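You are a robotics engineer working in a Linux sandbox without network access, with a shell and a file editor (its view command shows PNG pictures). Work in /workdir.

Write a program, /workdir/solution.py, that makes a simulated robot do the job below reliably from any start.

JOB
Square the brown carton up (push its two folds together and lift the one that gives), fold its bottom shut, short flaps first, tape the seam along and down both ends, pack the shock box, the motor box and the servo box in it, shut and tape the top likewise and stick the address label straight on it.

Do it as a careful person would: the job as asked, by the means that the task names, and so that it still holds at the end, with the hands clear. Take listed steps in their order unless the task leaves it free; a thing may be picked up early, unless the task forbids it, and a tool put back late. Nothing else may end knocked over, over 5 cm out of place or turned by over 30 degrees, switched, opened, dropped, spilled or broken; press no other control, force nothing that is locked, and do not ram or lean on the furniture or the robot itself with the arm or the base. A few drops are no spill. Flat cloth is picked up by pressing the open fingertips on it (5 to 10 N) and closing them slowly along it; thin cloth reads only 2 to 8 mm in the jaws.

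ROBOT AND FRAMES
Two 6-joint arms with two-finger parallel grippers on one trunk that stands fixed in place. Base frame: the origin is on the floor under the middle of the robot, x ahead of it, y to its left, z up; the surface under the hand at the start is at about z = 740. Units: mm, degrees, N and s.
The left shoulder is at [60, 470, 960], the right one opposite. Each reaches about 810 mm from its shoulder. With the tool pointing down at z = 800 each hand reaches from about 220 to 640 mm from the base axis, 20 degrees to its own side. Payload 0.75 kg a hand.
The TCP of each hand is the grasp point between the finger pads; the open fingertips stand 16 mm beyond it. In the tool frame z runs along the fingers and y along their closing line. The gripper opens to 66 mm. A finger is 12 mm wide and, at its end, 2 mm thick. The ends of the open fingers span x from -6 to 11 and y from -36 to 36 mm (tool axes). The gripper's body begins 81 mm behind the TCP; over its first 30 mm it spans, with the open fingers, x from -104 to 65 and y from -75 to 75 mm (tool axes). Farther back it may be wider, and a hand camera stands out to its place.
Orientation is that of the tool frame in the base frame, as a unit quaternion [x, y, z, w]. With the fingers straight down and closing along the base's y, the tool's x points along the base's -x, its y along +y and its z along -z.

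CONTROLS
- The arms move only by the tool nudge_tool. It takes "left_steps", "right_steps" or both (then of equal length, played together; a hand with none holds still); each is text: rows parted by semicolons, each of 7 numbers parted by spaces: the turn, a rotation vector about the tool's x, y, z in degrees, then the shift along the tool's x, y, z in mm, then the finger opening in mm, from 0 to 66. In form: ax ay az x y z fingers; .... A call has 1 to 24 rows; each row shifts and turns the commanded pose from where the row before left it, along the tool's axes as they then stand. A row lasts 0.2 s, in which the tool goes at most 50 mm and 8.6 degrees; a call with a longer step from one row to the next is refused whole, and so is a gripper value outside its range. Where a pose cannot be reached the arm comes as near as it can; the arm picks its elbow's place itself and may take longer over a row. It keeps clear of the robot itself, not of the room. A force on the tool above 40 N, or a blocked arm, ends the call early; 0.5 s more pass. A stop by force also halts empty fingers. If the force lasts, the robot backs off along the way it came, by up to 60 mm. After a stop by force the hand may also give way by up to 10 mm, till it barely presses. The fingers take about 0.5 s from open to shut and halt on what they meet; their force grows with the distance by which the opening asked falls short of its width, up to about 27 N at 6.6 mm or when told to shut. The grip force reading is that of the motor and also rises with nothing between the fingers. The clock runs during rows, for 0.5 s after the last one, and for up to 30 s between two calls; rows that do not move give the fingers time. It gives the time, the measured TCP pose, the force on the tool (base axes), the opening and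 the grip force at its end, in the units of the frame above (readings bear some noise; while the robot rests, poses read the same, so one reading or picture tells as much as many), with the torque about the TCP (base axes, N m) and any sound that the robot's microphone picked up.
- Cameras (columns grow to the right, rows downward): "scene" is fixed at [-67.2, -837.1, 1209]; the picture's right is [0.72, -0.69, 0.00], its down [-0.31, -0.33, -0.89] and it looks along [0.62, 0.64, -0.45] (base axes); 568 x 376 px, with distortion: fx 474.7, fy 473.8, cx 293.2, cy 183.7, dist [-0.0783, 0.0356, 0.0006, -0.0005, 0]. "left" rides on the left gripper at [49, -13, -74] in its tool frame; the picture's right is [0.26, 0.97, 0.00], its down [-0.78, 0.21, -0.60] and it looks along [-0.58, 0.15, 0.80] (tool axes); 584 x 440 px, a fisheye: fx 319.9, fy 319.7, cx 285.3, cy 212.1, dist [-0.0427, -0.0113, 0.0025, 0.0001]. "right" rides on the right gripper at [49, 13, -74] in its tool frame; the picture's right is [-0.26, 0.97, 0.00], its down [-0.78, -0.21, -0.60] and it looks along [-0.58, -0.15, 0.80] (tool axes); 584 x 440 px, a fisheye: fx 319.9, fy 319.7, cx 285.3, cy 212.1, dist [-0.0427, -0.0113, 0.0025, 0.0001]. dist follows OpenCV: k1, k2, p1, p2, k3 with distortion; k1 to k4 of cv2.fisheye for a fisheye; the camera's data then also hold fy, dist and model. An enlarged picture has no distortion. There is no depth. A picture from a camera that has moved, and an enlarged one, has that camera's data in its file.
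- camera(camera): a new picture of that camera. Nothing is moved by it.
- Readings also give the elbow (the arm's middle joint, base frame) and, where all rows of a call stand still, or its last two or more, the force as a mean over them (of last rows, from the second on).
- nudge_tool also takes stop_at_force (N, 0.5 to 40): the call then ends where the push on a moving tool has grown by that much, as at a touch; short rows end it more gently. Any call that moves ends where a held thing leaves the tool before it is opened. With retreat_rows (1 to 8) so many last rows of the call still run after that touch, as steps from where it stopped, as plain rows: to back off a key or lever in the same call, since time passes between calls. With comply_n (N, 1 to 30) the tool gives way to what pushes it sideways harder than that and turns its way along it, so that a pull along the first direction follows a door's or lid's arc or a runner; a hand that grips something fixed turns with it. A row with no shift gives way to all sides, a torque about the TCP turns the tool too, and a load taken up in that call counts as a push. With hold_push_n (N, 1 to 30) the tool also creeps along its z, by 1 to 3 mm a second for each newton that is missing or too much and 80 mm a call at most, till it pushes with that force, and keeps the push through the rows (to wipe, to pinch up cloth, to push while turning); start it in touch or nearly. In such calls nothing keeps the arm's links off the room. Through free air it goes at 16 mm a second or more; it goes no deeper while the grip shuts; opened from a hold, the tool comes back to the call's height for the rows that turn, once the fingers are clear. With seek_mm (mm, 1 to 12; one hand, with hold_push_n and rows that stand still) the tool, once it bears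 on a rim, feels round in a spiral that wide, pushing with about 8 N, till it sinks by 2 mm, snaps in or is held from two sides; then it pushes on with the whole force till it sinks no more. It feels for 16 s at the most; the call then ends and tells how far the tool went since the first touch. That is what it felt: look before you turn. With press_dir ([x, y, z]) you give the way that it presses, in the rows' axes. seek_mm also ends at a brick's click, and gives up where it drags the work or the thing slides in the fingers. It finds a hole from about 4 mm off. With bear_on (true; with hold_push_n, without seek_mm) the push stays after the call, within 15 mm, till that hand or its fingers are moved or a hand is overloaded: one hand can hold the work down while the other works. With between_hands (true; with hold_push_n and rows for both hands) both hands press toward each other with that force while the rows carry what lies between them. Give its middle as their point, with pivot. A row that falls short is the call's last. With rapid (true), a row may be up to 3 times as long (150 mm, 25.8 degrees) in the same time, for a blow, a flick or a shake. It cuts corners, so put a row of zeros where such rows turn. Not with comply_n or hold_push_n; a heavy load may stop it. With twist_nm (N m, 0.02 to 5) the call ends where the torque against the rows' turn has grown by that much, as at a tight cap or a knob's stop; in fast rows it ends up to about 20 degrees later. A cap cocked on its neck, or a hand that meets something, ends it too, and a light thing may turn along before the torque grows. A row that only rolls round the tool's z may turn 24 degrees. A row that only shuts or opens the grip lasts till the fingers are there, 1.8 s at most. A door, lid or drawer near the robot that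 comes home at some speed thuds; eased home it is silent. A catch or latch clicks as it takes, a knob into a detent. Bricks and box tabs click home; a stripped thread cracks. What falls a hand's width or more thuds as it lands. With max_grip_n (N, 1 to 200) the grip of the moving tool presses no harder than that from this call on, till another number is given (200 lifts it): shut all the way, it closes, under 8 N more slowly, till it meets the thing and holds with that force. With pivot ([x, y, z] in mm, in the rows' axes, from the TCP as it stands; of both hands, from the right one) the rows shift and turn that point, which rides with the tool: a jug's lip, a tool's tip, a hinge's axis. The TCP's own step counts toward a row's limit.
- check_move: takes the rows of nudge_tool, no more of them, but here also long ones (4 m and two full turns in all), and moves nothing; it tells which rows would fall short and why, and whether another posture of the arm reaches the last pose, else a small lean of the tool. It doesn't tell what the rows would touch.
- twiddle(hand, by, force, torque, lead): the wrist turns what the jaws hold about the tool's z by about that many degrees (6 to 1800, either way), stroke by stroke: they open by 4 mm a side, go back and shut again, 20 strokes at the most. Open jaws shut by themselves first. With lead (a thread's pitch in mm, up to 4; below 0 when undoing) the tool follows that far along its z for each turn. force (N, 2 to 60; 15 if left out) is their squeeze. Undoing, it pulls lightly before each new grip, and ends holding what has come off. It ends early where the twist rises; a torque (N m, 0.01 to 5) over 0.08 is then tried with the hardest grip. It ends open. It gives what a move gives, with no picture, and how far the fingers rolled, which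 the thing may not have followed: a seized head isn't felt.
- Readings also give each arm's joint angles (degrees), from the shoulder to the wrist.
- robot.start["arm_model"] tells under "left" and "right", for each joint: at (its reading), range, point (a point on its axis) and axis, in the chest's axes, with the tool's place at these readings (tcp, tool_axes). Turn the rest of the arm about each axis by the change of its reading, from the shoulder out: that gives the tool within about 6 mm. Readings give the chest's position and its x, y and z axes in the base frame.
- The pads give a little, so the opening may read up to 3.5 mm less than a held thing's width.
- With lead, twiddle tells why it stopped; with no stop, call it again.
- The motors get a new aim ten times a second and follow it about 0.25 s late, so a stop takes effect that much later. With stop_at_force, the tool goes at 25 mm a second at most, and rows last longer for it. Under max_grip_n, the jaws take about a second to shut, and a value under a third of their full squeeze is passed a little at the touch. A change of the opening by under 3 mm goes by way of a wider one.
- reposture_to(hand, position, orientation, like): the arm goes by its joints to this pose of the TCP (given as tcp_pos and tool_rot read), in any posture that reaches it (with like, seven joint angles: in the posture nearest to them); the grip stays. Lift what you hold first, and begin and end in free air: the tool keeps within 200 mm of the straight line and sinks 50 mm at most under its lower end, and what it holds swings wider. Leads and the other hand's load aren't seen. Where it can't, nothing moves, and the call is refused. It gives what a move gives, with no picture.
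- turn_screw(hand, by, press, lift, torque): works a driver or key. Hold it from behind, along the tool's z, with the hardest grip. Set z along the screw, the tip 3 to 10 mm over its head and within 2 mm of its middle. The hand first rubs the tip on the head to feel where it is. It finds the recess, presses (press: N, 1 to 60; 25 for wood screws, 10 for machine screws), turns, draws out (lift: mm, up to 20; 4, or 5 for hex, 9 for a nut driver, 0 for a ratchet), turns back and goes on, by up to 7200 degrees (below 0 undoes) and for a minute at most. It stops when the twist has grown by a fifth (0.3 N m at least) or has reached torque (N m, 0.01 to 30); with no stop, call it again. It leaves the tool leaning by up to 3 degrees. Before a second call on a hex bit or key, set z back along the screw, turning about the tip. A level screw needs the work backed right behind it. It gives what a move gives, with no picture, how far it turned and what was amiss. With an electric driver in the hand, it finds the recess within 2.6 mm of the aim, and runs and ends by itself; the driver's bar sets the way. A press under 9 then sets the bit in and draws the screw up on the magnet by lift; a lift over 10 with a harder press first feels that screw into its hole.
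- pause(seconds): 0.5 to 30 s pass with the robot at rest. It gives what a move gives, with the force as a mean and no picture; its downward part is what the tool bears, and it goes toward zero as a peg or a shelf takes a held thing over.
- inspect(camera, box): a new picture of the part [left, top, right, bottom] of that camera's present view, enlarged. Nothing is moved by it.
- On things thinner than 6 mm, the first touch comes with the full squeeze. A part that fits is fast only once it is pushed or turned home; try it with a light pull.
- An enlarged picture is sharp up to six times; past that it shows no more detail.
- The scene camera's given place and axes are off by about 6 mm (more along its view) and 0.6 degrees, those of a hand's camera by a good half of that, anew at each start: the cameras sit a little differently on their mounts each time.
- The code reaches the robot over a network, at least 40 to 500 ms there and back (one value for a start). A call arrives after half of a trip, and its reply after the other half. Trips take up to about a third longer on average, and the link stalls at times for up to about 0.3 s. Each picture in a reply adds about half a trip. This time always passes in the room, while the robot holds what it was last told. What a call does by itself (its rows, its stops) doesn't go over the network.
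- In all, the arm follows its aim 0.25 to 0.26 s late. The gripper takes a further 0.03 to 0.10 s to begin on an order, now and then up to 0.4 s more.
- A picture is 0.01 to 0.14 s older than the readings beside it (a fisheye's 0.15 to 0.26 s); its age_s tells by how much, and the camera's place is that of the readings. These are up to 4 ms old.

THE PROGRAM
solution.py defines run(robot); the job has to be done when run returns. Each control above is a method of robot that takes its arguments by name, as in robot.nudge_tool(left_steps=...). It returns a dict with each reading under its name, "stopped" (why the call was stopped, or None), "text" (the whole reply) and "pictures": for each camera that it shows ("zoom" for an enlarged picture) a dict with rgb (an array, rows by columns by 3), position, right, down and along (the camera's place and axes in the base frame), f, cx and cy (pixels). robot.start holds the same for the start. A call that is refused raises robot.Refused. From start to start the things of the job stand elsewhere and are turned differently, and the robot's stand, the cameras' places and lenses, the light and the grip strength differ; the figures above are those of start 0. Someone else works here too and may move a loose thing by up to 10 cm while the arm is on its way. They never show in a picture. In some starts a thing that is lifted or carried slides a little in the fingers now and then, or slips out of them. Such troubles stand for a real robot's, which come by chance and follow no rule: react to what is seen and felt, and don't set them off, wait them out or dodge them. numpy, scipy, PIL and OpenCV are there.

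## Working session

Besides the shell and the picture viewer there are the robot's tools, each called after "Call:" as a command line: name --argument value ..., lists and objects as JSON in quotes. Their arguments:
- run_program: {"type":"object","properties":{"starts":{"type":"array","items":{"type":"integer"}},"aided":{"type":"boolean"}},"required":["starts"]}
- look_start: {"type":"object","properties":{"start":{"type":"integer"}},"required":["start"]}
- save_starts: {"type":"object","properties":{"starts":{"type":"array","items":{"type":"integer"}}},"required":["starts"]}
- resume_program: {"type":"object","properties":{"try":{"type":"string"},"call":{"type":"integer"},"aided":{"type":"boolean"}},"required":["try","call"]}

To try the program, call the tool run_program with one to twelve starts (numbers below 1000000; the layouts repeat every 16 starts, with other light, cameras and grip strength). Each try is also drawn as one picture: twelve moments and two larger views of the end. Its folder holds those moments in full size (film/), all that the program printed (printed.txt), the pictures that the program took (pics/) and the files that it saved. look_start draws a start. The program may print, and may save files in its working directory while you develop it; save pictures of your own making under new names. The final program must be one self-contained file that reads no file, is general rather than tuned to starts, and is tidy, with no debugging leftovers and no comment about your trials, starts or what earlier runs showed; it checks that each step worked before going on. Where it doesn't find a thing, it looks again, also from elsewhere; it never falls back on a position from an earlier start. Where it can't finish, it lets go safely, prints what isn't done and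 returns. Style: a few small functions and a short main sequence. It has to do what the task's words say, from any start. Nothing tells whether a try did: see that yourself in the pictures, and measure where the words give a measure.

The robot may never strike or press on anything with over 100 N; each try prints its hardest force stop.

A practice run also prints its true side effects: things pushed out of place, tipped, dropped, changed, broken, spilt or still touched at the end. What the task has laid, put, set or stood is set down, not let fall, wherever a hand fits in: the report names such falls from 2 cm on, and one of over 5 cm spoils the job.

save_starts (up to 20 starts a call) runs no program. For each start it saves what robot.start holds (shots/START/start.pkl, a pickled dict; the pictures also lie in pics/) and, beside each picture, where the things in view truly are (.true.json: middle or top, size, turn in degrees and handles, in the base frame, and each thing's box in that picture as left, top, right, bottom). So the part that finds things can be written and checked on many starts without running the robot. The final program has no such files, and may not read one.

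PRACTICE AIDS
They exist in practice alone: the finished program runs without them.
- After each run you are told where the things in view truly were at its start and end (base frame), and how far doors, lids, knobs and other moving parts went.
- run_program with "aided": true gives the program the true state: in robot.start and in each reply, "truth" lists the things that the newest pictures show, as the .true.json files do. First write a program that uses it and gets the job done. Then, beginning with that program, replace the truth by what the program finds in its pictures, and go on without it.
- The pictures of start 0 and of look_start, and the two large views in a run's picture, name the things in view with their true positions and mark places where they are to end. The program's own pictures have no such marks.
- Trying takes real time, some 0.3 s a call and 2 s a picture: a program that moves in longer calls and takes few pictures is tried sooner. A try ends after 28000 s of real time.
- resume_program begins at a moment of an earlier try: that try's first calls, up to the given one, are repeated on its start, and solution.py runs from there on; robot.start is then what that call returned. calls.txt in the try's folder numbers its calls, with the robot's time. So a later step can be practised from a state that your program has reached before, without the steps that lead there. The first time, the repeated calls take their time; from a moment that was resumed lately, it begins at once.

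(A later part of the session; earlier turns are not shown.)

View /workdir/tmp/m8006.jpg

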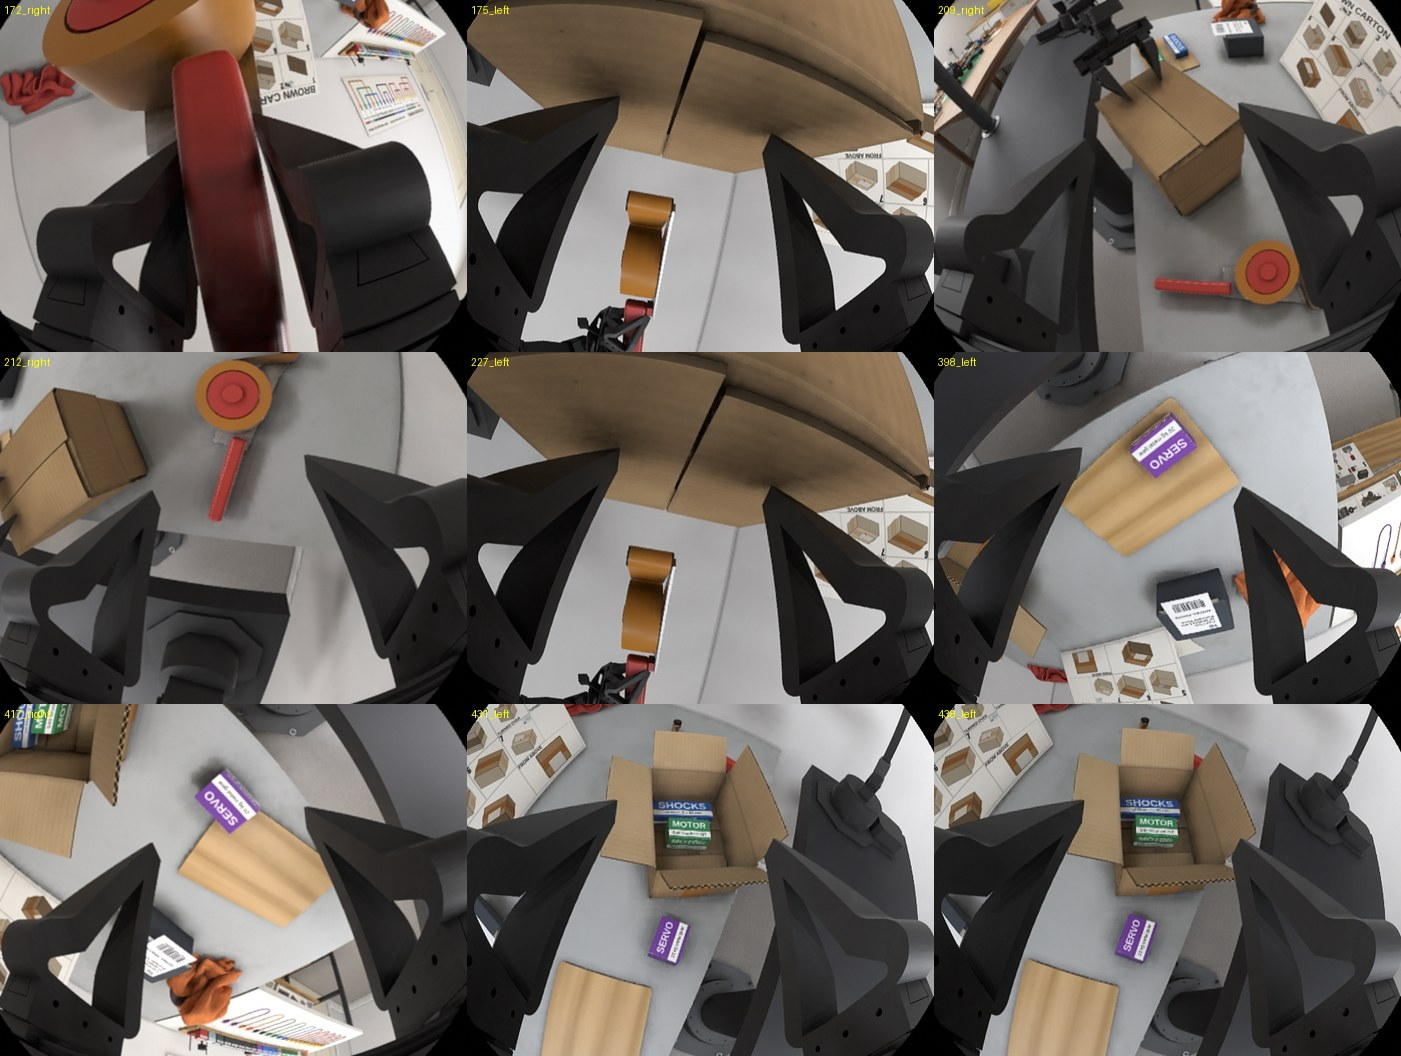

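Call:
run_program --starts '[9600,9604,9609,9611,9603,9615,9606,9607,9601,9612,9610,9614]'

```text
start 9600: the program ran to its end; ended at 1243 s after 466 calls; force stops 0; side effects: none; picture: runs/076_start9600/film.png
truly, at the start (base frame, mm): brown carton middle [462.0, -292.0, 742.0], turned -91.0 degrees; shock box middle [380.0, 93.0, 758.0], turned -168.0 degrees; brown carton inside top [417.0, -292.0, 818.0], turned -91.0 degrees; motor box middle [304.0, 158.0, 767.0], turned -168.0 degrees; servo box middle [418.0, 183.0, 762.0], turned -168.0 degrees; address label middle [492.0, -67.0, 815.0], turned -84.0 degrees; spares board middle [361.0, 132.0, 743.0], turned -168.0 degrees; label feeder middle [518.0, -64.0, 777.0], turned -84.0 degrees; brown carton back bottom flap middle [371.0, -441.0, 751.0], turned to 0.0 degrees (shut 90.0, open 0.0); brown carton back wall middle [459.0, -442.0, 751.0], turned to 178.0 degrees (shut 90.0, open 0.0); brown carton front bottom flap middle [373.0, -291.0, 742.0], turned to 0.0 degrees (shut 90.0, open 0.0); brown carton left bottom flap middle [377.0, -261.0, 748.0], turned to 0.0 degrees (shut 90.0, open 0.0); brown carton left wall middle [462.0, -262.0, 748.0], turned to 2.0 degrees (shut 90.0, open 0.0); brown carton back top flap middle [548.0, -444.0, 751.0], turned to 0.0 degrees (shut 90.0, open 0.0); brown carton front top flap middle [550.0, -294.0, 742.0], turned to 0.0 degrees (shut 90.0, open 0.0); brown carton left top flap middle [547.0, -264.0, 748.0], turned to 0.0 degrees (shut 90.0, open 0.0)
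truly, at the end (base frame, mm): brown carton middle [428.0, -229.0, 792.0], turned -65.0 degrees; address label middle [379.0, -243.0, 845.0], turned -156.0 degrees; brown carton left top flap middle [332.0, -201.0, 839.0], turned to 90.0 degrees (shut 90.0, open 0.0); brown carton right top flap middle [388.0, -327.0, 838.0], turned to 91.7 degrees (shut 90.0, open 0.0); brown carton right wall middle [405.0, -361.0, 792.0], turned to 87.8 degrees (shut 90.0, open 0.0); brown carton left wall middle [314.0, -167.0, 792.0], turned to 87.8 degrees (shut 90.0, open 0.0); brown carton back top flap middle [326.0, -283.0, 843.0], turned to 89.8 degrees (shut 90.0, open 0.0); brown carton front top flap middle [394.0, -245.0, 843.0], turned to 90.3 degrees (shut 90.0, open 0.0); red tape gun middle [408.0, -644.0, 769.0], turned 1.0 degrees; label feeder middle [518.0, -64.0, 777.0], turned -84.0 degrees; brown carton back wall middle [292.0, -299.0, 792.0], turned to 92.2 degrees (shut 90.0, open 0.0); spares board middle [361.0, 132.0, 743.0], turned -168.0 degrees; orange t-shirt middle [620.0, 134.0, 775.0], its own corners (two of the hem, then the upper outer ends) [[625.0, 215.0, 742.0], [643.0, 139.0, 741.0], [522.0, 118.0, 741.0], [693.0, 195.0, 743.0]], the middle of its top edge [568.0, 42.0, 742.0], 17% lying open
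truly, parts that move: brown carton back bottom flap turns from 90 (shut) to 0 (open) degrees: 0 at the start, -54.1 to 90.4 on the way, 90 at the end; brown carton back wall turns from 90 (shut) to 0 (open) degrees: 178 at the start, 45 to 178 on the way, 92.2 at the end; brown carton front bottom flap turns from 90 (shut) to 0 (open) degrees: 0 at the start, -2.7 to 90.4 on the way, 90 at the end; brown carton left bottom flap turns from 90 (shut) to 0 (open) degrees: 0 at the start, 0 to 155.7 on the way, 89.7 at the end; brown carton left wall turns from 90 (shut) to 0 (open) degrees: 2 at the start, 2 to 135 on the way, 87.8 at the end; brown carton back top flap turns from 90 (shut) to 0 (open) degrees: 0 at the start, -20.6 to 90.4 on the way, 89.8 at the end; brown carton front top flap turns from 90 (shut) to 0 (open) degrees: 0 at the start, -111 to 90.4 on the way, 90.3 at the end; brown carton left top flap turns from 90 (shut) to 0 (open) degrees: 0 at the start, -72.2 to 141.2 on the way, 90 at the end
The carton is packed, taped and labelled.

start 9604: the program ran to its end; ended at 1363 s after 551 calls; force stops 0; side effects: none; picture: runs/076_start9604/film.png
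truly, at the start (base frame, mm): brown carton middle [354.0, -149.0, 742.0], turned -85.0 degrees; shock box middle [294.0, 186.0, 758.0], turned 70.0 degrees; brown carton inside top [310.0, -153.0, 818.0], turned -85.0 degrees; motor box middle [390.0, 214.0, 767.0], turned 70.0 degrees; servo box middle [349.0, 106.0, 762.0], turned 70.0 degrees; address label middle [518.0, 12.0, 815.0], turned -84.0 degrees; spares board middle [337.0, 181.0, 743.0], turned 70.0 degrees; label feeder middle [544.0, 15.0, 777.0], turned -84.0 degrees; brown carton left wall middle [352.0, -119.0, 748.0], turned to 2.0 degrees (shut 90.0, open 0.0); brown carton back wall middle [367.0, -299.0, 751.0], turned to 178.0 degrees (shut 90.0, open 0.0); brown carton left top flap middle [436.0, -112.0, 748.0], turned to 0.0 degrees (shut 90.0, open 0.0); brown carton front top flap middle [443.0, -142.0, 742.0], turned to 0.0 degrees (shut 90.0, open 0.0); brown carton back top flap middle [455.0, -291.0, 751.0], turned to 0.0 degrees (shut 90.0, open 0.0); brown carton left bottom flap middle [267.0, -126.0, 748.0], turned to 0.0 degrees (shut 90.0, open 0.0); brown carton front bottom flap middle [266.0, -157.0, 742.0], turned to 0.0 degrees (shut 90.0, open 0.0); brown carton back bottom flap middle [278.0, -306.0, 751.0], turned to 0.0 degrees (shut 90.0, open 0.0)
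truly, at the end (base frame, mm): brown carton middle [436.0, -189.0, 792.0], turned -62.0 degrees; address label middle [392.0, -206.0, 846.0], turned -152.0 degrees; brown carton right top flap middle [401.0, -288.0, 838.0], turned to 91.5 degrees (shut 90.0, open 0.0); brown carton left top flap middle [337.0, -166.0, 839.0], turned to 90.0 degrees (shut 90.0, open 0.0); brown carton right wall middle [420.0, -321.0, 792.0], turned to 88.7 degrees (shut 90.0, open 0.0); red tape gun middle [380.0, -563.0, 769.0], turned 7.0 degrees; brown carton left wall middle [318.0, -133.0, 792.0], turned to 88.7 degrees (shut 90.0, open 0.0); brown carton back top flap middle [336.0, -247.0, 843.0], turned to 90.0 degrees (shut 90.0, open 0.0); brown carton front top flap middle [402.0, -207.0, 843.0], turned to 90.3 degrees (shut 90.0, open 0.0); brown carton back wall middle [302.0, -265.0, 792.0], turned to 91.3 degrees (shut 90.0, open 0.0); label feeder middle [544.0, 15.0, 777.0], turned -84.0 degrees; spares board middle [337.0, 181.0, 743.0], turned 70.0 degrees
truly, parts that move: brown carton left wall turns from 90 (shut) to 0 (open) degrees: 2 at the start, 2 to 135 on the way, 88.7 at the end; brown carton back wall turns from 90 (shut) to 0 (open) degrees: 178 at the start, 45 to 178 on the way, 91.3 at the end; brown carton left top flap turns from 90 (shut) to 0 (open) degrees: 0 at the start, -75.2 to 141.2 on the way, 90 at the end; brown carton front top flap turns from 90 (shut) to 0 (open) degrees: 0 at the start, -112.5 to 90.4 on the way, 90.3 at the end; brown carton back top flap turns from 90 (shut) to 0 (open) degrees: 0 at the start, -20.2 to 90.4 on the way, 90 at the end; brown carton left bottom flap turns from 90 (shut) to 0 (open) degrees: 0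 at the start, 0 to 155.9 on the way, 89.7 at the end; brown carton front bottom flap turns from 90 (shut) to 0 (open) degrees: 0 at the start, -2.7 to 90.4 on the way, 90 at the end; brown carton back bottom flap turns from 90 (shut) to 0 (open) degrees: 0 at the start, -54 to 90.4 on the way, 90 at the end
Could not pack the shock box at attempt 1: the right hand does not hold the shock box
Could not pack the motor box at attempt 1: stopped in row 10 (left hand): the held thing left the tool; the commanded pose is now the measured one
Could not pack the motor box at attempt 2: stopped in row 4 (right hand): the held thing left the tool; the commanded pose is now the measured one
The carton is packed, taped and labelled.

start 9609: the program ran to its end; ended at 1340 s after 499 calls; force stops 0; side effects: none; picture: runs/076_start9609/film.png
truly, at the start (base frame, mm): brown carton middle [398.0, -119.0, 742.0], turned -89.0 degrees; shock box middle [346.0, 209.0, 758.0], turned 100.0 degrees; brown carton inside top [353.0, -120.0, 818.0], turned -89.0 degrees; motor box middle [415.0, 282.0, 767.0], turned 100.0 degrees; servo box middle [435.0, 168.0, 762.0], turned 100.0 degrees; address label middle [581.0, 100.0, 815.0], turned -93.0 degrees; spares board middle [386.0, 226.0, 743.0], turned 100.0 degrees; brown carton left bottom flap middle [312.0, -91.0, 748.0], turned to 0.0 degrees (shut 90.0, open 0.0); brown carton front bottom flap middle [309.0, -121.0, 742.0], turned to 0.0 degrees (shut 90.0, open 0.0); brown carton left wall middle [397.0, -89.0, 748.0], turned to 2.0 degrees (shut 90.0, open 0.0); label feeder middle [607.0, 98.0, 777.0], turned -93.0 degrees; brown carton back bottom flap middle [312.0, -271.0, 751.0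], turned to 0.0 degrees (shut 90.0, open 0.0); orange t-shirt middle [670.0, 334.0, 775.0], its own corners (two of the hem, then the upper outer ends) [[674.0, 415.0, 742.0], [693.0, 339.0, 741.0], [572.0, 318.0, 741.0], [743.0, 395.0, 743.0]], the middle of its top edge [617.0, 242.0, 742.0], 17% lying open; brown carton left top flap middle [482.0, -87.0, 748.0], turned to 0.0 degrees (shut 90.0, open 0.0); brown carton front top flap middle [487.0, -117.0, 742.0], turned to 0.0 degrees (shut 90.0, open 0.0); brown carton back wall middle [401.0, -269.0, 751.0], turned to 178.0 degrees (shut 90.0, open 0.0)
truly, at the end (base frame, mm): brown carton middle [437.0, -170.0, 792.0], turned -59.0 degrees; address label middle [397.0, -187.0, 845.0], turned -150.0 degrees; brown carton left top flap middle [337.0, -152.0, 839.0], turned to 90.3 degrees (shut 90.0, open 0.0); brown carton right top flap middle [407.0, -270.0, 838.0], turned to 91.5 degrees (shut 90.0, open 0.0); red tape gun middle [441.0, -459.0, 769.0], turned 5.0 degrees; brown carton left wall middle [317.0, -120.0, 792.0], turned to 88.7 degrees (shut 90.0, open 0.0); brown carton right wall middle [427.0, -303.0, 792.0], turned to 88.7 degrees (shut 90.0, open 0.0); brown carton front top flap middle [404.0, -190.0, 843.0], turned to 90.3 degrees (shut 90.0, open 0.0); brown carton back top flap middle [340.0, -232.0, 843.0], turned to 90.0 degrees (shut 90.0, open 0.0); brown carton back wall middle [307.0, -252.0, 792.0], turned to 91.3 degrees (shut 90.0, open 0.0); spares board middle [386.0, 226.0, 743.0], turned 100.0 degrees; label feeder middle [607.0, 98.0, 777.0], turned -93.0 degrees
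truly, parts that move: brown carton left bottom flap turns from 90 (shut) to 0 (open) degrees: 0 at the start, 0 to 157.6 on the way, 89.7 at the end; brown carton front bottom flap turns from 90 (shut) to 0 (open) degrees: 0 at the start, -2.6 to 90.4 on the way, 90 at the end; brown carton left wall turns from 90 (shut) to 0 (open) degrees: 2 at the start, 2 to 135 on the way, 88.7 at the end; brown carton back bottom flap turns from 90 (shut) to 0 (open) degrees: 0 at the start, -55 to 90.4 on the way, 90 at the end; brown carton left top flap turns from 90 (shut) to 0 (open) degrees: 0 at the start, -75 to 141.1 on the way, 90.3 at the end; brown carton front top flap turns from 90 (shut) to 0 (open) degrees: 0 at the start, -113.9 to 90.4 on the way, 90.3 at the end; brown carton back wall turns from 90 (shut) to 0 (open) degrees: 178 at the start, 45 to 178 on the way, 91.3 at the end; brown carton back top flap turns from 90 (shut) to 0 (open) degrees: 0 at the start, -21 to 90.4 on the way, 90 at the end
Could not tape the top at attempt 1: the tape gun has slipped in the fingers
The carton is packed, taped and labelled.

start 9611: the program ran to its end; ended at 1126 s after 444 calls; force stops 0; side effects: none; picture: runs/076_start9611/film.png
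truly, at the start (base frame, mm): brown carton middle [486.0, -229.0, 742.0], turned -102.0 degrees; shock box middle [405.0, 49.0, 758.0], turned -104.0 degrees; brown carton inside top [442.0, -220.0, 818.0], turned -102.0 degrees; motor box middle [313.0, 10.0, 767.0], turned -104.0 degrees; servo box middle [341.0, 122.0, 762.0], turned -104.0 degrees; address label middle [525.0, 11.0, 815.0], turned -78.0 degrees; spares board middle [362.0, 49.0, 743.0], turned -104.0 degrees; label feeder middle [551.0, 16.0, 777.0], turned -78.0 degrees; brown carton back bottom flap middle [367.0, -357.0, 751.0], turned to 0.0 degrees (shut 90.0, open 0.0); brown carton left bottom flap middle [409.0, -182.0, 748.0], turned to 0.0 degrees (shut 90.0, open 0.0); brown carton back wall middle [454.0, -376.0, 751.0], turned to 178.0 degrees (shut 90.0, open 0.0); brown carton right bottom flap middle [365.0, -387.0, 744.0], turned to -0.0 degrees (shut 90.0, open 0.0); brown carton front bottom flap middle [399.0, -210.0, 742.0], turned to 0.0 degrees (shut 90.0, open 0.0); brown carton back top flap middle [541.0, -394.0, 751.0], turned to 0.0 degrees (shut 90.0, open 0.0); brown carton left wall middle [492.0, -200.0, 748.0], turned to 2.0 degrees (shut 90.0, open 0.0); red tape gun middle [436.0, -556.0, 769.0], turned 6.0 degrees
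truly, at the end (base frame, mm): brown carton middle [440.0, -239.0, 792.0], turned -64.0 degrees; address label middle [392.0, -258.0, 845.0], turned -156.0 degrees; brown carton left top flap middle [342.0, -211.0, 839.0], turned to 90.0 degrees (shut 90.0, open 0.0); brown carton right top flap middle [400.0, -336.0, 838.0], turned to 91.7 degrees (shut 90.0, open 0.0); red tape gun middle [438.0, -549.0, 769.0], turned 11.0 degrees; brown carton left wall middle [325.0, -177.0, 792.0], turned to 88.8 degrees (shut 90.0, open 0.0); brown carton right wall middle [417.0, -370.0, 792.0], turned to 88.8 degrees (shut 90.0, open 0.0); brown carton front top flap middle [405.0, -255.0, 843.0], turned to 90.3 degrees (shut 90.0, open 0.0); brown carton back top flap middle [337.0, -291.0, 843.0], turned to 89.9 degrees (shut 90.0, open 0.0); spares board middle [362.0, 50.0, 743.0], turned -104.0 degrees; label feeder middle [551.0, 16.0, 777.0], turned -78.0 degrees; brown carton back wall middle [303.0, -308.0, 792.0], turned to 91.2 degrees (shut 90.0, open 0.0); brown carton front bottom flap middle [405.0, -255.0, 742.0], turned to 90.0 degrees (shut 90.0, open 0.0); brown carton back bottom flap middle [337.0, -291.0, 742.0], turned to 90.0 degrees (shut 90.0, open 0.0)
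truly, parts that move: brown carton back bottom flap turns from 90 (shut) to 0 (open) degrees: 0 at the start, -55 to 90.4 on the way, 90 at the end; brown carton left bottom flap turns from 90 (shut) to 0 (open) degrees: 0 at the start, 0 to 154.8 on the way, 89.7 at the end; brown carton back wall turns from 90 (shut) to 0 (open) degrees: 178 at the start, 45 to 178 on the way, 91.2 at the end; brown carton right bottom flap turns from 90 (shut) to 0 (open) degrees: -0 at the start, -0 to 149.4 on the way, 89.7 at the end; brown carton front bottom flap turns from 90 (shut) to 0 (open) degrees: 0 at the start, -3 to 90.4 on the way, 90 at the end; brown carton back top flap turns from 90 (shut) to 0 (open) degrees: 0 at the start, -21.3 to 90.4 on the way, 89.9 at the end; brown carton left wall turns from 90 (shut) to 0 (open) degrees: 2 at the start, 2 to 135 on the way, 88.8 at the end; brown carton front top flap turns from 90 (shut) to 0 (open) degrees: 0 at the start, -109.7 to 90.4 on the way, 90.3 at the end
The carton is packed, taped and labelled.

start 9603: the program ran to its end; ended at 1153 s after 452 calls; force stops 0; side effects: none; picture: runs/076_start9603/film.png
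truly, at the start (base frame, mm): brown carton middle [430.0, -216.0, 742.0], turned -72.0 degrees; shock box middle [395.0, 44.0, 758.0], turned 92.0 degrees; brown carton inside top [388.0, -230.0, 818.0], turned -72.0 degrees; motor box middle [473.0, 106.0, 767.0], turned 92.0 degrees; servo box middle [477.0, -9.0, 762.0], turned 92.0 degrees; address label middle [608.0, -36.0, 815.0], turned -120.0 degrees; brown carton back wall middle [477.0, -358.0, 751.0], turned to 178.0 degrees (shut 90.0, open 0.0); brown carton back bottom flap middle [392.0, -386.0, 751.0], turned to 0.0 degrees (shut 90.0, open 0.0); brown carton back top flap middle [561.0, -331.0, 751.0], turned to 0.0 degrees (shut 90.0, open 0.0); brown carton front bottom flap middle [346.0, -243.0, 742.0], turned to 0.0 degrees (shut 90.0, open 0.0); brown carton left wall middle [421.0, -187.0, 748.0], turned to 2.0 degrees (shut 90.0, open 0.0); brown carton left bottom flap middle [340.0, -213.0, 748.0], turned to 0.0 degrees (shut 90.0, open 0.0); brown carton front top flap middle [515.0, -188.0, 742.0], turned to 0.0 degrees (shut 90.0, open 0.0); brown carton left top flap middle [501.0, -161.0, 748.0], turned to 0.0 degrees (shut 90.0, open 0.0); red tape gun middle [488.0, -603.0, 769.0], turned 2.0 degrees; label feeder middle [631.0, -49.0, 777.0], turned -120.0 degrees
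truly, at the end (base frame, mm): brown carton middle [444.0, -241.0, 792.0], turned -63.0 degrees; address label middle [393.0, -258.0, 845.0], turned -153.0 degrees; brown carton right top flap middle [406.0, -339.0, 838.0], turned to 91.6 degrees (shut 90.0, open 0.0); brown carton left top flap middle [346.0, -215.0, 839.0], turned to 90.0 degrees (shut 90.0, open 0.0); brown carton right wall middle [424.0, -373.0, 792.0], turned to 88.8 degrees (shut 90.0, open 0.0); brown carton left wall middle [328.0, -182.0, 792.0], turned to 88.8 degrees (shut 90.0, open 0.0); brown carton back top flap middle [342.0, -296.0, 843.0], turned to 89.8 degrees (shut 90.0, open 0.0); brown carton front top flap middle [410.0, -258.0, 843.0], turned to 90.3 degrees (shut 90.0, open 0.0); red tape gun middle [501.0, -601.0, 769.0], turned 1.0 degrees; spares board middle [436.0, 55.0, 743.0], turned 92.0 degrees; brown carton back wall middle [308.0, -313.0, 792.0], turned to 91.2 degrees (shut 90.0, open 0.0); label feeder middle [631.0, -49.0, 777.0], turned -120.0 degrees
truly, parts that move: brown carton back wall turns from 90 (shut) to 0 (open) degrees: 178 at the start, 45 to 178 on the way, 91.2 at the end; brown carton back bottom flap turns from 90 (shut) to 0 (open) degrees: 0 at the start, -55.1 to 90.4 on the way, 90 at the end; brown carton back top flap turns from 90 (shut) to 0 (open) degrees: 0 at the start, -20.3 to 90.4 on the way, 89.8 at the end; brown carton front bottom flap turns from 90 (shut) to 0 (open) degrees: 0 at the start, -3 to 90.4 on the way, 90 at the end; brown carton left wall turns from 90 (shut) to 0 (open) degrees: 2 at the start, 2 to 135 on the way, 88.8 at the end; brown carton left bottom flap turns from 90 (shut) to 0 (open) degrees: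 0 at the start, 0 to 155.3 on the way, 89.7 at the end; brown carton front top flap turns from 90 (shut) to 0 (open) degrees: 0 at the start, -112.7 to 90.4 on the way, 90.3 at the end; brown carton left top flap turns from 90 (shut) to 0 (open) degrees: 0 at the start, -72.6 to 141.1 on the way, 90 at the end
The carton is packed, taped and labelled.

start 9615: the program ran to its end; ended at 1327 s after 514 calls; force stops 0; side effects: none; picture: runs/076_start9615/film.png
truly, at the start (base frame, mm): brown carton middle [488.0, -320.0, 742.0], turned -84.0 degrees; shock box middle [464.0, -8.0, 758.0], turned -81.0 degrees; brown carton inside top [443.0, -324.0, 818.0], turned -84.0 degrees; motor box middle [395.0, -80.0, 767.0], turned -81.0 degrees; servo box middle [376.0, 35.0, 762.0], turned -81.0 degrees; address label middle [611.0, -78.0, 815.0], turned -91.0 degrees; spares board middle [424.0, -24.0, 743.0], turned -81.0 degrees; brown carton left bottom flap middle [400.0, -299.0, 748.0], turned to 0.0 degrees (shut 90.0, open 0.0); brown carton front bottom flap middle [399.0, -329.0, 742.0], turned to 0.0 degrees (shut 90.0, open 0.0); brown carton left wall middle [485.0, -290.0, 748.0], turned to 2.0 degrees (shut 90.0, open 0.0); brown carton back bottom flap middle [415.0, -478.0, 751.0], turned to 0.0 degrees (shut 90.0, open 0.0); brown carton back wall middle [503.0, -469.0, 751.0], turned to 178.0 degrees (shut 90.0, open 0.0); brown carton left top flap middle [569.0, -281.0, 748.0], turned to 0.0 degrees (shut 90.0, open 0.0); brown carton right bottom flap middle [422.0, -508.0, 744.0], turned to -0.0 degrees (shut 90.0, open 0.0); brown carton front top flap middle [576.0, -311.0, 742.0], turned to 0.0 degrees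 (shut 90.0, open 0.0); brown carton back top flap middle [592.0, -460.0, 751.0], turned to 0.0 degrees (shut 90.0, open 0.0)
truly, at the end (base frame, mm): brown carton middle [436.0, -242.0, 792.0], turned -64.0 degrees; address label middle [390.0, -261.0, 845.0], turned -155.0 degrees; brown carton left top flap middle [338.0, -214.0, 839.0], turned to 90.0 degrees (shut 90.0, open 0.0); brown carton right top flap middle [397.0, -339.0, 838.0], turned to 91.6 degrees (shut 90.0, open 0.0); brown carton left wall middle [321.0, -180.0, 792.0], turned to 88.7 degrees (shut 90.0, open 0.0); brown carton front top flap middle [402.0, -258.0, 843.0], turned to 90.3 degrees (shut 90.0, open 0.0); brown carton right wall middle [414.0, -373.0, 792.0], turned to 88.7 degrees (shut 90.0, open 0.0); brown carton back top flap middle [333.0, -295.0, 843.0], turned to 89.9 degrees (shut 90.0, open 0.0); spares board middle [424.0, -22.0, 743.0], turned -81.0 degrees; red tape gun middle [510.0, -647.0, 769.0], turned 0.0 degrees; brown carton back wall middle [299.0, -311.0, 792.0], turned to 91.3 degrees (shut 90.0, open 0.0); brown carton front bottom flap middle [402.0, -258.0, 742.0], turned to 90.0 degrees (shut 90.0, open 0.0); brown carton back bottom flap middle [333.0, -295.0, 742.0], turned to 90.0 degrees (shut 90.0, open 0.0); label feeder middle [637.0, -78.0, 777.0], turned -91.0 degrees
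truly, parts that move: brown carton left bottom flap turns from 90 (shut) to 0 (open) degrees: 0 at the start, 0 to 155.2 on the way, 89.7 at the end; brown carton front bottom flap turns from 90 (shut) to 0 (open) degrees: 0 at the start, -2.9 to 90.4 on the way, 90 at the end; brown carton left wall turns from 90 (shut) to 0 (open) degrees: 2 at the start, 2 to 135 on the way, 88.7 at the end; brown carton back bottom flap turns from 90 (shut) to 0 (open) degrees: 0 at the start, -56.5 to 90.4 on the way, 90 at the end; brown carton back wall turns from 90 (shut) to 0 (open) degrees: 178 at the start, 45 to 178 on the way, 91.3 at the end; brown carton left top flap turns from 90 (shut) to 0 (open) degrees: 0 at the start, -70.5 to 141.2 on the way, 90 at the end; brown carton right bottom flap turns from 90 (shut) to 0 (open) degrees: -0 at the start, -0.1 to 153.2 on the way, 89.7 at the end; brown carton front top flap turns from 90 (shut) to 0 (open) degrees: 0 at the start, -111.3 to 90.4 on the way, 90.3 at the end
Could not square the carton up at attempt 1: the right hand does not hold the flap
Could not tape the bottom at attempt 1: the roller has slipped off the edge
The carton is packed, taped and labelled.

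start 9606: the program ran to its end; ended at 1268 s after 467 calls; force stops 0; side effects: none; picture: runs/076_start9606/film.png
truly, at the start (base frame, mm): brown carton middle [503.0, -113.0, 742.0], turned -97.0 degrees; shock box middle [409.0, 196.0, 758.0], turned -77.0 degrees; brown carton inside top [459.0, -108.0, 818.0], turned -97.0 degrees; motor box middle [344.0, 120.0, 767.0], turned -77.0 degrees; servo box middle [319.0, 233.0, 762.0], turned -77.0 degrees; address label middle [585.0, 154.0, 815.0], turned -96.0 degrees; spares board middle [370.0, 177.0, 743.0], turned -77.0 degrees; brown carton left bottom flap middle [423.0, -73.0, 748.0], turned to 0.0 degrees (shut 90.0, open 0.0); brown carton front bottom flap middle [415.0, -103.0, 742.0], turned to 0.0 degrees (shut 90.0, open 0.0); brown carton back bottom flap middle [398.0, -252.0, 751.0], turned to 0.0 degrees (shut 90.0, open 0.0); brown carton left wall middle [507.0, -83.0, 748.0], turned to 2.0 degrees (shut 90.0, open 0.0); brown carton back wall middle [486.0, -262.0, 751.0], turned to 178.0 degrees (shut 90.0, open 0.0); label feeder middle [611.0, 151.0, 777.0], turned -96.0 degrees; brown carton left top flap middle [591.0, -93.0, 748.0], turned to 0.0 degrees (shut 90.0, open 0.0); brown carton front top flap middle [592.0, -123.0, 742.0], turned to 0.0 degrees (shut 90.0, open 0.0); brown carton back top flap middle [574.0, -272.0, 751.0], turned to 0.0 degrees (shut 90.0, open 0.0)
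truly, at the end (base frame, mm): brown carton middle [443.0, -172.0, 792.0], turned -60.0 degrees; address label middle [395.0, -191.0, 845.0], turned -150.0 degrees; brown carton right top flap middle [412.0, -272.0, 838.0], turned to 91.7 degrees (shut 90.0, open 0.0); brown carton left top flap middle [344.0, -153.0, 839.0], turned to 90.0 degrees (shut 90.0, open 0.0); red tape gun middle [443.0, -480.0, 769.0], turned -12.0 degrees; brown carton right wall middle [432.0, -305.0, 792.0], turned to 88.7 degrees (shut 90.0, open 0.0); brown carton left wall middle [324.0, -120.0, 792.0], turned to 88.7 degrees (shut 90.0, open 0.0); brown carton back top flap middle [345.0, -233.0, 843.0], turned to 89.8 degrees (shut 90.0, open 0.0); brown carton front top flap middle [410.0, -191.0, 843.0], turned to 90.3 degrees (shut 90.0, open 0.0); spares board middle [370.0, 177.0, 743.0], turned -77.0 degrees; brown carton back wall middle [312.0, -253.0, 792.0], turned to 91.3 degrees (shut 90.0, open 0.0); label feeder middle [611.0, 151.0, 777.0], turned -96.0 degrees
truly, parts that move: brown carton left bottom flap turns from 90 (shut) to 0 (open) degrees: 0 at the start, 0 to 158.2 on the way, 89.7 at the end; brown carton front bottom flap turns from 90 (shut) to 0 (open) degrees: 0 at the start, -2.8 to 90.4 on the way, 90 at the end; brown carton back bottom flap turns from 90 (shut) to 0 (open) degrees: 0 at the start, -55.9 to 90.4 on the way, 90 at the end; brown carton left wall turns from 90 (shut) to 0 (open) degrees: 2 at the start, 2 to 135 on the way, 88.7 at the end; brown carton back wall turns from 90 (shut) to 0 (open) degrees: 178 at the start, 45 to 178 on the way, 91.3 at the end; brown carton left top flap turns from 90 (shut) to 0 (open) degrees: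 0 at the start, -73.1 to 141.2 on the way, 90 at the end; brown carton front top flap turns from 90 (shut) to 0 (open) degrees: 0 at the start, -113.2 to 90.4 on the way, 90.3 at the end; brown carton back top flap turns from 90 (shut) to 0 (open) degrees: 0 at the start, -20.9 to 90.4 on the way, 89.8 at the end
The carton is packed, taped and labelled.

start 9607: the program ran to its end; ended at 1331 s after 538 calls; force stops 0; side effects: none; picture: runs/076_start9607/film.png
truly, at the start (base frame, mm): brown carton middle [464.0, -270.0, 742.0], turned -45.0 degrees; shock box middle [330.0, 169.0, 758.0], turned 78.0 degrees; brown carton inside top [432.0, -301.0, 818.0], turned -45.0 degrees; motor box middle [421.0, 211.0, 767.0], turned 78.0 degrees; servo box middle [397.0, 97.0, 762.0], turned 78.0 degrees; address label middle [592.0, -30.0, 815.0], turned -87.0 degrees; spares board middle [374.0, 170.0, 743.0], turned 78.0 degrees; brown carton left bottom flap middle [383.0, -308.0, 748.0], turned to 0.0 degrees (shut 90.0, open 0.0); brown carton left wall middle [443.0, -249.0, 748.0], turned to 2.0 degrees (shut 90.0, open 0.0); brown carton front bottom flap middle [401.0, -332.0, 742.0], turned to 0.0 degrees (shut 90.0, open 0.0); brown carton left top flap middle [504.0, -189.0, 748.0], turned to 0.0 degrees (shut 90.0, open 0.0); brown carton front top flap middle [527.0, -208.0, 742.0], turned to 0.0 degrees (shut 90.0, open 0.0); brown carton back bottom flap middle [506.0, -439.0, 751.0], turned to 0.0 degrees (shut 90.0, open 0.0); brown carton back wall middle [569.0, -377.0, 751.0], turned to 178.0 degrees (shut 90.0, open 0.0); label feeder middle [618.0, -29.0, 777.0], turned -87.0 degrees; brown carton back top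 flap middle [633.0, -315.0, 751.0], turned to 0.0 degrees (shut 90.0, open 0.0)
truly, at the end (base frame, mm): brown carton middle [442.0, -197.0, 792.0], turned -62.0 degrees; address label middle [396.0, -216.0, 845.0], turned -153.0 degrees; brown carton left top flap middle [343.0, -173.0, 839.0], turned to 90.0 degrees (shut 90.0, open 0.0); brown carton right top flap middle [407.0, -295.0, 838.0], turned to 91.6 degrees (shut 90.0, open 0.0); brown carton right wall middle [425.0, -328.0, 792.0], turned to 88.7 degrees (shut 90.0, open 0.0); brown carton left wall middle [325.0, -140.0, 792.0], turned to 88.7 degrees (shut 90.0, open 0.0); red tape gun middle [459.0, -557.0, 769.0], turned 3.0 degrees; brown carton back top flap middle [342.0, -254.0, 843.0], turned to 89.9 degrees (shut 90.0, open 0.0); brown carton front top flap middle [408.0, -214.0, 843.0], turned to 90.3 degrees (shut 90.0, open 0.0); brown carton back wall middle [308.0, -272.0, 792.0], turned to 91.3 degrees (shut 90.0, open 0.0); spares board middle [374.0, 170.0, 743.0], turned 78.0 degrees; label feeder middle [618.0, -29.0, 777.0], turned -87.0 degrees
truly, parts that move: brown carton left bottom flap turns from 90 (shut) to 0 (open) degrees: 0 at the start, 0 to 158 on the way, 89.7 at the end; brown carton left wall turns from 90 (shut) to 0 (open) degrees: 2 at the start, 2 to 135 on the way, 88.7 at the end; brown carton front bottom flap turns from 90 (shut) to 0 (open) degrees: 0 at the start, -2.8 to 90.4 on the way, 90 at the end; brown carton left top flap turns from 90 (shut) to 0 (open) degrees: 0 at the start, -72.1 to 141.3 on the way, 90 at the end; brown carton front top flap turns from 90 (shut) to 0 (open) degrees: 0 at the start, -111.8 to 90.4 on the way, 90.3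 at the end; brown carton back bottom flap turns from 90 (shut) to 0 (open) degrees: 0 at the start, -55.8 to 90.4 on the way, 90 at the end; brown carton back wall turns from 90 (shut) to 0 (open) degrees: 178 at the start, 45 to 178 on the way, 91.3 at the end; brown carton back top flap turns from 90 (shut) to 0 (open) degrees: 0 at the start, -20.3 to 90.4 on the way, 89.9 at the end
Could not square the carton up at attempt 1: a hand cannot reach its place
Could not turn the carton over at attempt 1: the carton has not turned with the hands
The carton is packed, taped and labelled.

start 9601: the program ran to its end; ended at 1150 s after 459 calls; force stops 0; side effects: none; picture: runs/076_start9601/film.png
truly, at the start (base frame, mm): brown carton middle [375.0, -240.0, 742.0], turned -90.0 degrees; shock box middle [379.0, 163.0, 758.0], turned -76.0 degrees; brown carton inside top [330.0, -240.0, 818.0], turned -90.0 degrees; motor box middle [317.0, 85.0, 767.0], turned -76.0 degrees; servo box middle [288.0, 198.0, 762.0], turned -76.0 degrees; address label middle [494.0, -15.0, 815.0], turned -90.0 degrees; brown carton back wall middle [375.0, -390.0, 751.0], turned to 178.0 degrees (shut 90.0, open 0.0); brown carton left wall middle [375.0, -210.0, 748.0], turned to 2.0 degrees (shut 90.0, open 0.0); brown carton back bottom flap middle [286.0, -390.0, 751.0], turned to 0.0 degrees (shut 90.0, open 0.0); brown carton front bottom flap middle [286.0, -240.0, 742.0], turned to 0.0 degrees (shut 90.0, open 0.0); brown carton left bottom flap middle [290.0, -210.0, 748.0], turned to 0.0 degrees (shut 90.0, open 0.0); brown carton back top flap middle [464.0, -390.0, 751.0], turned to 0.0 degrees (shut 90.0, open 0.0); brown carton front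 top flap middle [464.0, -240.0, 742.0], turned to 0.0 degrees (shut 90.0, open 0.0); brown carton left top flap middle [460.0, -210.0, 748.0], turned to 0.0 degrees (shut 90.0, open 0.0); spares board middle [341.0, 143.0, 743.0], turned -76.0 degrees; label feeder middle [520.0, -15.0, 777.0], turned -90.0 degrees
truly, at the end (base frame, mm): brown carton middle [430.0, -187.0, 792.0], turned -60.0 degrees; address label middle [385.0, -211.0, 845.0], turned -151.0 degrees; brown carton left top flap middle [330.0, -166.0, 839.0], turned to 90.0 degrees (shut 90.0, open 0.0); brown carton right top flap middle [397.0, -286.0, 838.0], turned to 91.7 degrees (shut 90.0, open 0.0); brown carton left wall middle [311.0, -133.0, 792.0], turned to 88.7 degrees (shut 90.0, open 0.0); brown carton right wall middle [416.0, -319.0, 792.0], turned to 88.7 degrees (shut 90.0, open 0.0); brown carton front top flap middle [396.0, -206.0, 843.0], turned to 90.3 degrees (shut 90.0, open 0.0); brown carton back top flap middle [331.0, -247.0, 843.0], turned to 89.9 degrees (shut 90.0, open 0.0); red tape gun middle [410.0, -631.0, 769.0], turned 0.0 degrees; label feeder middle [520.0, -15.0, 777.0], turned -90.0 degrees; spares board middle [341.0, 143.0, 743.0], turned -76.0 degrees; brown carton back wall middle [298.0, -266.0, 792.0], turned to 91.3 degrees (shut 90.0, open 0.0); orange t-shirt middle [620.0, 184.0, 775.0], its own corners (two of the hem, then the upper outer ends) [[624.0, 265.0, 742.0], [643.0, 189.0, 741.0], [522.0, 168.0, 741.0], [693.0, 245.0, 743.0]], the middle of its top edge [568.0, 92.0, 742.0], 17% lying open
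truly, parts that move: brown carton back wall turns from 90 (shut) to 0 (open) degrees: 178 at the start, 45 to 178 on the way, 91.3 at the end; brown carton left wall turns from 90 (shut) to 0 (open) degrees: 2 at the start, 2 to 135 on the way, 88.7 at the end; brown carton back bottom flap turns from 90 (shut) to 0 (open) degrees: 0 at the start, -55.1 to 90.4 on the way, 90 at the end; brown carton front bottom flap turns from 90 (shut) to 0 (open) degrees: 0 at the start, -2.4 to 90.4 on the way, 90 at the end; brown carton left bottom flap turns from 90 (shut) to 0 (open) degrees: 0 at the start, 0 to 155.3 on the way, 89.7 at the end; brown carton back top flap turns from 90 (shut) to 0 (open) degrees: 0 at the start, -20.4 to 90.4 on the way, 89.9 at the end; brown carton front top flap turns from 90 (shut) to 0 (open) degrees: 0 at the start, -112.5 to 90.4 on the way, 90.3 at the end; brown carton left top flap turns from 90 (shut) to 0 (open) degrees: 0 at the start, -71.7 to 141.2 on the way, 90 at the end
The carton is packed, taped and labelled.

start 9612: the program ran to its end; ended at 1653 s after 581 calls; force stops 0; side effects: none; picture: runs/076_start9612/film.png
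truly, at the start (base frame, mm): brown carton middle [410.0, -236.0, 742.0], turned -73.0 degrees; shock box middle [421.0, 56.0, 758.0], turned -105.0 degrees; brown carton inside top [367.0, -249.0, 818.0], turned -73.0 degrees; motor box middle [328.0, 19.0, 767.0], turned -105.0 degrees; servo box middle [359.0, 131.0, 762.0], turned -105.0 degrees; address label middle [559.0, -17.0, 815.0], turned -75.0 degrees; brown carton back wall middle [454.0, -379.0, 751.0], turned to 178.0 degrees (shut 90.0, open 0.0); brown carton back bottom flap middle [370.0, -406.0, 751.0], turned to 0.0 degrees (shut 90.0, open 0.0); brown carton back top flap middle [539.0, -353.0, 751.0], turned to 0.0 degrees (shut 90.0, open 0.0); brown carton left wall middle [401.0, -208.0, 748.0], turned to 2.0 degrees (shut 90.0, open 0.0); brown carton front bottom flap middle [325.0, -263.0, 742.0], turned to 0.0 degrees (shut 90.0, open 0.0); brown carton front top flap middle [495.0, -210.0, 742.0], turned to 0.0 degrees (shut 90.0, open 0.0); brown carton left bottom flap middle [320.0, -233.0, 748.0], turned to 0.0 degrees (shut 90.0, open 0.0); brown carton left top flap middle [482.0, -182.0, 748.0], turned to 0.0 degrees (shut 90.0, open 0.0); spares board middle [378.0, 57.0, 743.0], turned -105.0 degrees; red tape gun middle [446.0, -610.0, 769.0], turned 2.0 degrees
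truly, at the end (base frame, mm): brown carton middle [443.0, -231.0, 792.0], turned -67.0 degrees; address label middle [389.0, -249.0, 845.0], turned -158.0 degrees; brown carton left top flap middle [348.0, -200.0, 839.0], turned to 90.1 degrees (shut 90.0, open 0.0); brown carton right top flap middle [399.0, -328.0, 838.0], turned to 91.7 degrees (shut 90.0, open 0.0); brown carton left wall middle [331.0, -166.0, 792.0], turned to 87.4 degrees (shut 90.0, open 0.0); brown carton right wall middle [415.0, -362.0, 792.0], turned to 87.4 degrees (shut 90.0, open 0.0); brown carton front top flap middle [407.0, -246.0, 843.0], turned to 90.4 degrees (shut 90.0, open 0.0); brown carton back top flap middle [339.0, -282.0, 843.0], turned to 89.8 degrees (shut 90.0, open 0.0); red tape gun middle [457.0, -612.0, 769.0], turned 1.0 degrees; spares board middle [378.0, 57.0, 743.0], turned -105.0 degrees; brown carton back wall middle [304.0, -297.0, 792.0], turned to 92.6 degrees (shut 90.0, open 0.0); label feeder middle [585.0, -11.0, 777.0], turned -75.0 degrees
truly, parts that move: brown carton back wall turns from 90 (shut) to 0 (open) degrees: 178 at the start, 45 to 178 on the way, 92.6 at the end; brown carton back bottom flap turns from 90 (shut) to 0 (open) degrees: 0 at the start, -51.8 to 90.4 on the way, 90 at the end; brown carton back top flap turns from 90 (shut) to 0 (open) degrees: 0 at the start, -21.1 to 90.4 on the way, 89.8 at the end; brown carton left wall turns from 90 (shut) to 0 (open) degrees: 2 at the start, 2 to 135 on the way, 87.4 at the end; brown carton front bottom flap turns from 90 (shut) to 0 (open) degrees: 0 at the start, -2.5 to 90.4 on the way, 90 at the end; brown carton front top flap turns from 90 (shut) to 0 (open) degrees: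 0 at the start, -109.2 to 90.4 on the way, 90.4 at the end; brown carton left bottom flap turns from 90 (shut) to 0 (open) degrees: 0 at the start, 0 to 152 on the way, 89.7 at the end; brown carton left top flap turns from 90 (shut) to 0 (open) degrees: 0 at the start, -73.1 to 141.2 on the way, 90.1 at the end
Could not tape the top at attempt 1: the tape does not take on the seam
Could not tape the top at attempt 2: the tape does not take on the right end
Could not tape the top at attempt 3: the tape does not take on the seam
The carton is packed, taped and labelled.

start 9610: the program ran to its end; ended at 1189 s after 471 calls; force stops 0; side effects: none; picture: runs/076_start9610/film.png
truly, at the start (base frame, mm): brown carton middle [432.0, -230.0, 742.0], turned -99.0 degrees; shock box middle [412.0, 207.0, 758.0], turned -92.0 degrees; brown carton inside top [388.0, -223.0, 818.0], turned -99.0 degrees; motor box middle [330.0, 150.0, 767.0], turned -92.0 degrees; servo box middle [334.0, 266.0, 762.0], turned -92.0 degrees; address label middle [536.0, 26.0, 815.0], turned -87.0 degrees; brown carton left bottom flap middle [353.0, -187.0, 748.0], turned to 0.0 degrees (shut 90.0, open 0.0); brown carton front bottom flap middle [345.0, -216.0, 742.0], turned to 0.0 degrees (shut 90.0, open 0.0); brown carton left wall middle [437.0, -201.0, 748.0], turned to 2.0 degrees (shut 90.0, open 0.0); spares board middle [370.0, 199.0, 743.0], turned -92.0 degrees; brown carton back bottom flap middle [321.0, -364.0, 751.0], turned to 0.0 degrees (shut 90.0, open 0.0); brown carton left top flap middle [521.0, -214.0, 748.0], turned to 0.0 degrees (shut 90.0, open 0.0); brown carton front top flap middle [520.0, -245.0, 742.0], turned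 to 0.0 degrees (shut 90.0, open 0.0); brown carton back wall middle [408.0, -378.0, 751.0], turned to 178.0 degrees (shut 90.0, open 0.0); label feeder middle [562.0, 28.0, 777.0], turned -87.0 degrees; brown carton back top flap middle [496.0, -393.0, 751.0], turned to 0.0 degrees (shut 90.0, open 0.0)
truly, at the end (base frame, mm): brown carton middle [444.0, -187.0, 792.0], turned -61.0 degrees; address label middle [403.0, -206.0, 845.0], turned -152.0 degrees; brown carton left top flap middle [345.0, -164.0, 839.0], turned to 90.0 degrees (shut 90.0, open 0.0); brown carton right top flap middle [409.0, -285.0, 838.0], turned to 91.6 degrees (shut 90.0, open 0.0); brown carton right wall middle [428.0, -319.0, 792.0], turned to 88.7 degrees (shut 90.0, open 0.0); brown carton left wall middle [326.0, -131.0, 792.0], turned to 88.7 degrees (shut 90.0, open 0.0); brown carton back top flap middle [344.0, -245.0, 843.0], turned to 89.9 degrees (shut 90.0, open 0.0); brown carton front top flap middle [410.0, -205.0, 843.0], turned to 90.3 degrees (shut 90.0, open 0.0); red tape gun middle [448.0, -567.0, 769.0], turned 5.0 degrees; brown carton back wall middle [310.0, -263.0, 792.0], turned to 91.3 degrees (shut 90.0, open 0.0); label feeder middle [562.0, 28.0, 777.0], turned -87.0 degrees; spares board middle [370.0, 199.0, 743.0], turned -92.0 degrees
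truly, parts that move: brown carton left bottom flap turns from 90 (shut) to 0 (open) degrees: 0 at the start, 0 to 156.3 on the way, 89.7 at the end; brown carton front bottom flap turns from 90 (shut) to 0 (open) degrees: 0 at the start, -2.4 to 90.4 on the way, 90 at the end; brown carton left wall turns from 90 (shut) to 0 (open) degrees: 2 at the start, 2 to 135 on the way, 88.7 at the end; brown carton back bottom flap turns from 90 (shut) to 0 (open) degrees: 0 at the start, -52.1 to 90.4 on the way, 90 at the end; brown carton left top flap turns from 90 (shut) to 0 (open) degrees: 0 at the start, -73.3 to 141.2 on the way, 90 at the end; brown carton front top flap turns from 90 (shut) to 0 (open) degrees: 0 at the start, -111.4 to 90.4 on the way, 90.3 at the end; brown carton back wall turns from 90 (shut) to 0 (open) degrees: 178 at the start, 45 to 178 on the way, 91.3 at the end; brown carton back top flap turns from 90 (shut) to 0 (open) degrees: 0 at the start, -20.7 to 90.4 on the way, 89.9 at the end
The carton is packed, taped and labelled.

start 9614: the program ran to its end; ended at 1274 s after 467 calls; force stops 0; side effects: none; picture: runs/076_start9614/film.png
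truly, at the start (base frame, mm): shock box middle [359.0, 155.0, 758.0], turned 93.0 degrees; brown carton inside top [414.0, -227.0, 818.0], turned -84.0 degrees; motor box middle [437.0, 219.0, 767.0], turned 93.0 degrees; servo box middle [442.0, 103.0, 762.0], turned 93.0 degrees; address label middle [551.0, -11.0, 815.0], turned -93.0 degrees; brown carton left bottom flap middle [370.0, -201.0, 748.0], turned to 0.0 degrees (shut 90.0, open 0.0); brown carton front bottom flap middle [370.0, -231.0, 742.0], turned to 0.0 degrees (shut 90.0, open 0.0); brown carton left wall middle [455.0, -192.0, 748.0], turned to 2.0 degrees (shut 90.0, open 0.0); brown carton back bottom flap middle [385.0, -380.0, 751.0], turned to 0.0 degrees (shut 90.0, open 0.0); brown carton left top flap middle [539.0, -183.0, 748.0], turned to 0.0 degrees (shut 90.0, open 0.0); brown carton back wall middle [473.0, -371.0, 751.0], turned to 178.0 degrees (shut 90.0, open 0.0); brown carton front top flap middle [546.0, -213.0, 742.0], turned to 0.0 degrees (shut 90.0, open 0.0); spares board middle [401.0, 167.0, 743.0], turned 93.0 degrees; brown carton back top flap middle [562.0, -362.0, 751.0], turned to 0.0 degrees (shut 90.0, open 0.0); label feeder middle [577.0, -13.0, 777.0], turned -93.0 degrees
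truly, at the end (base frame, mm): brown carton middle [439.0, -183.0, 792.0], turned -60.0 degrees; address label middle [390.0, -205.0, 846.0], turned -151.0 degrees; brown carton right top flap middle [406.0, -282.0, 839.0], turned to 90.1 degrees (shut 90.0, open 0.0); brown carton left top flap middle [339.0, -162.0, 839.0], turned to 90.0 degrees (shut 90.0, open 0.0); brown carton left wall middle [320.0, -129.0, 792.0], turned to 88.7 degrees (shut 90.0, open 0.0); brown carton right wall middle [425.0, -315.0, 792.0], turned to 88.7 degrees (shut 90.0, open 0.0); brown carton back top flap middle [340.0, -243.0, 843.0], turned to 89.7 degrees (shut 90.0, open 0.0); brown carton front top flap middle [405.0, -202.0, 843.0], turned to 90.3 degrees (shut 90.0, open 0.0); red tape gun middle [485.0, -575.0, 769.0], turned 8.0 degrees; brown carton back wall middle [307.0, -261.0, 792.0], turned to 91.3 degrees (shut 90.0, open 0.0); spares board middle [403.0, 169.0, 743.0], turned 93.0 degrees; label feeder middle [577.0, -13.0, 777.0], turned -93.0 degrees
truly, parts that move: brown carton left bottom flap turns from 90 (shut) to 0 (open) degrees: 0 at the start, 0 to 154.4 on the way, 89.7 at the end; brown carton front bottom flap turns from 90 (shut) to 0 (open) degrees: 0 at the start, -2.9 to 90.4 on the way, 90 at the end; brown carton left wall turns from 90 (shut) to 0 (open) degrees: 2 at the start, 2 to 135 on the way, 88.7 at the end; brown carton back bottom flap turns from 90 (shut) to 0 (open) degrees: 0 at the start, -55 to 90.4 on the way, 90 at the end; brown carton left top flap turns from 90 (shut) to 0 (open) degrees: 0 at the start, -75.5 to 141.2 on the way, 90 at the end; brown carton back wall turns from 90 (shut) to 0 (open) degrees: 178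 at the start, 45 to 178 on the way, 91.3 at the end; brown carton front top flap turns from 90 (shut) to 0 (open) degrees: 0 at the start, -114.1 to 90.3 on the way, 90.3 at the end; brown carton back top flap turns from 90 (shut) to 0 (open) degrees: 0 at the start, -21.1 to 90.3 on the way, 89.7 at the end
The carton is packed, taped and labelled.
```

```bash
cd /workdir && cp -r src tmp/src_076 && cp solution.py tmp/solution_076.py && python3 tools/ends.py 076
```

```text
(no output)
```

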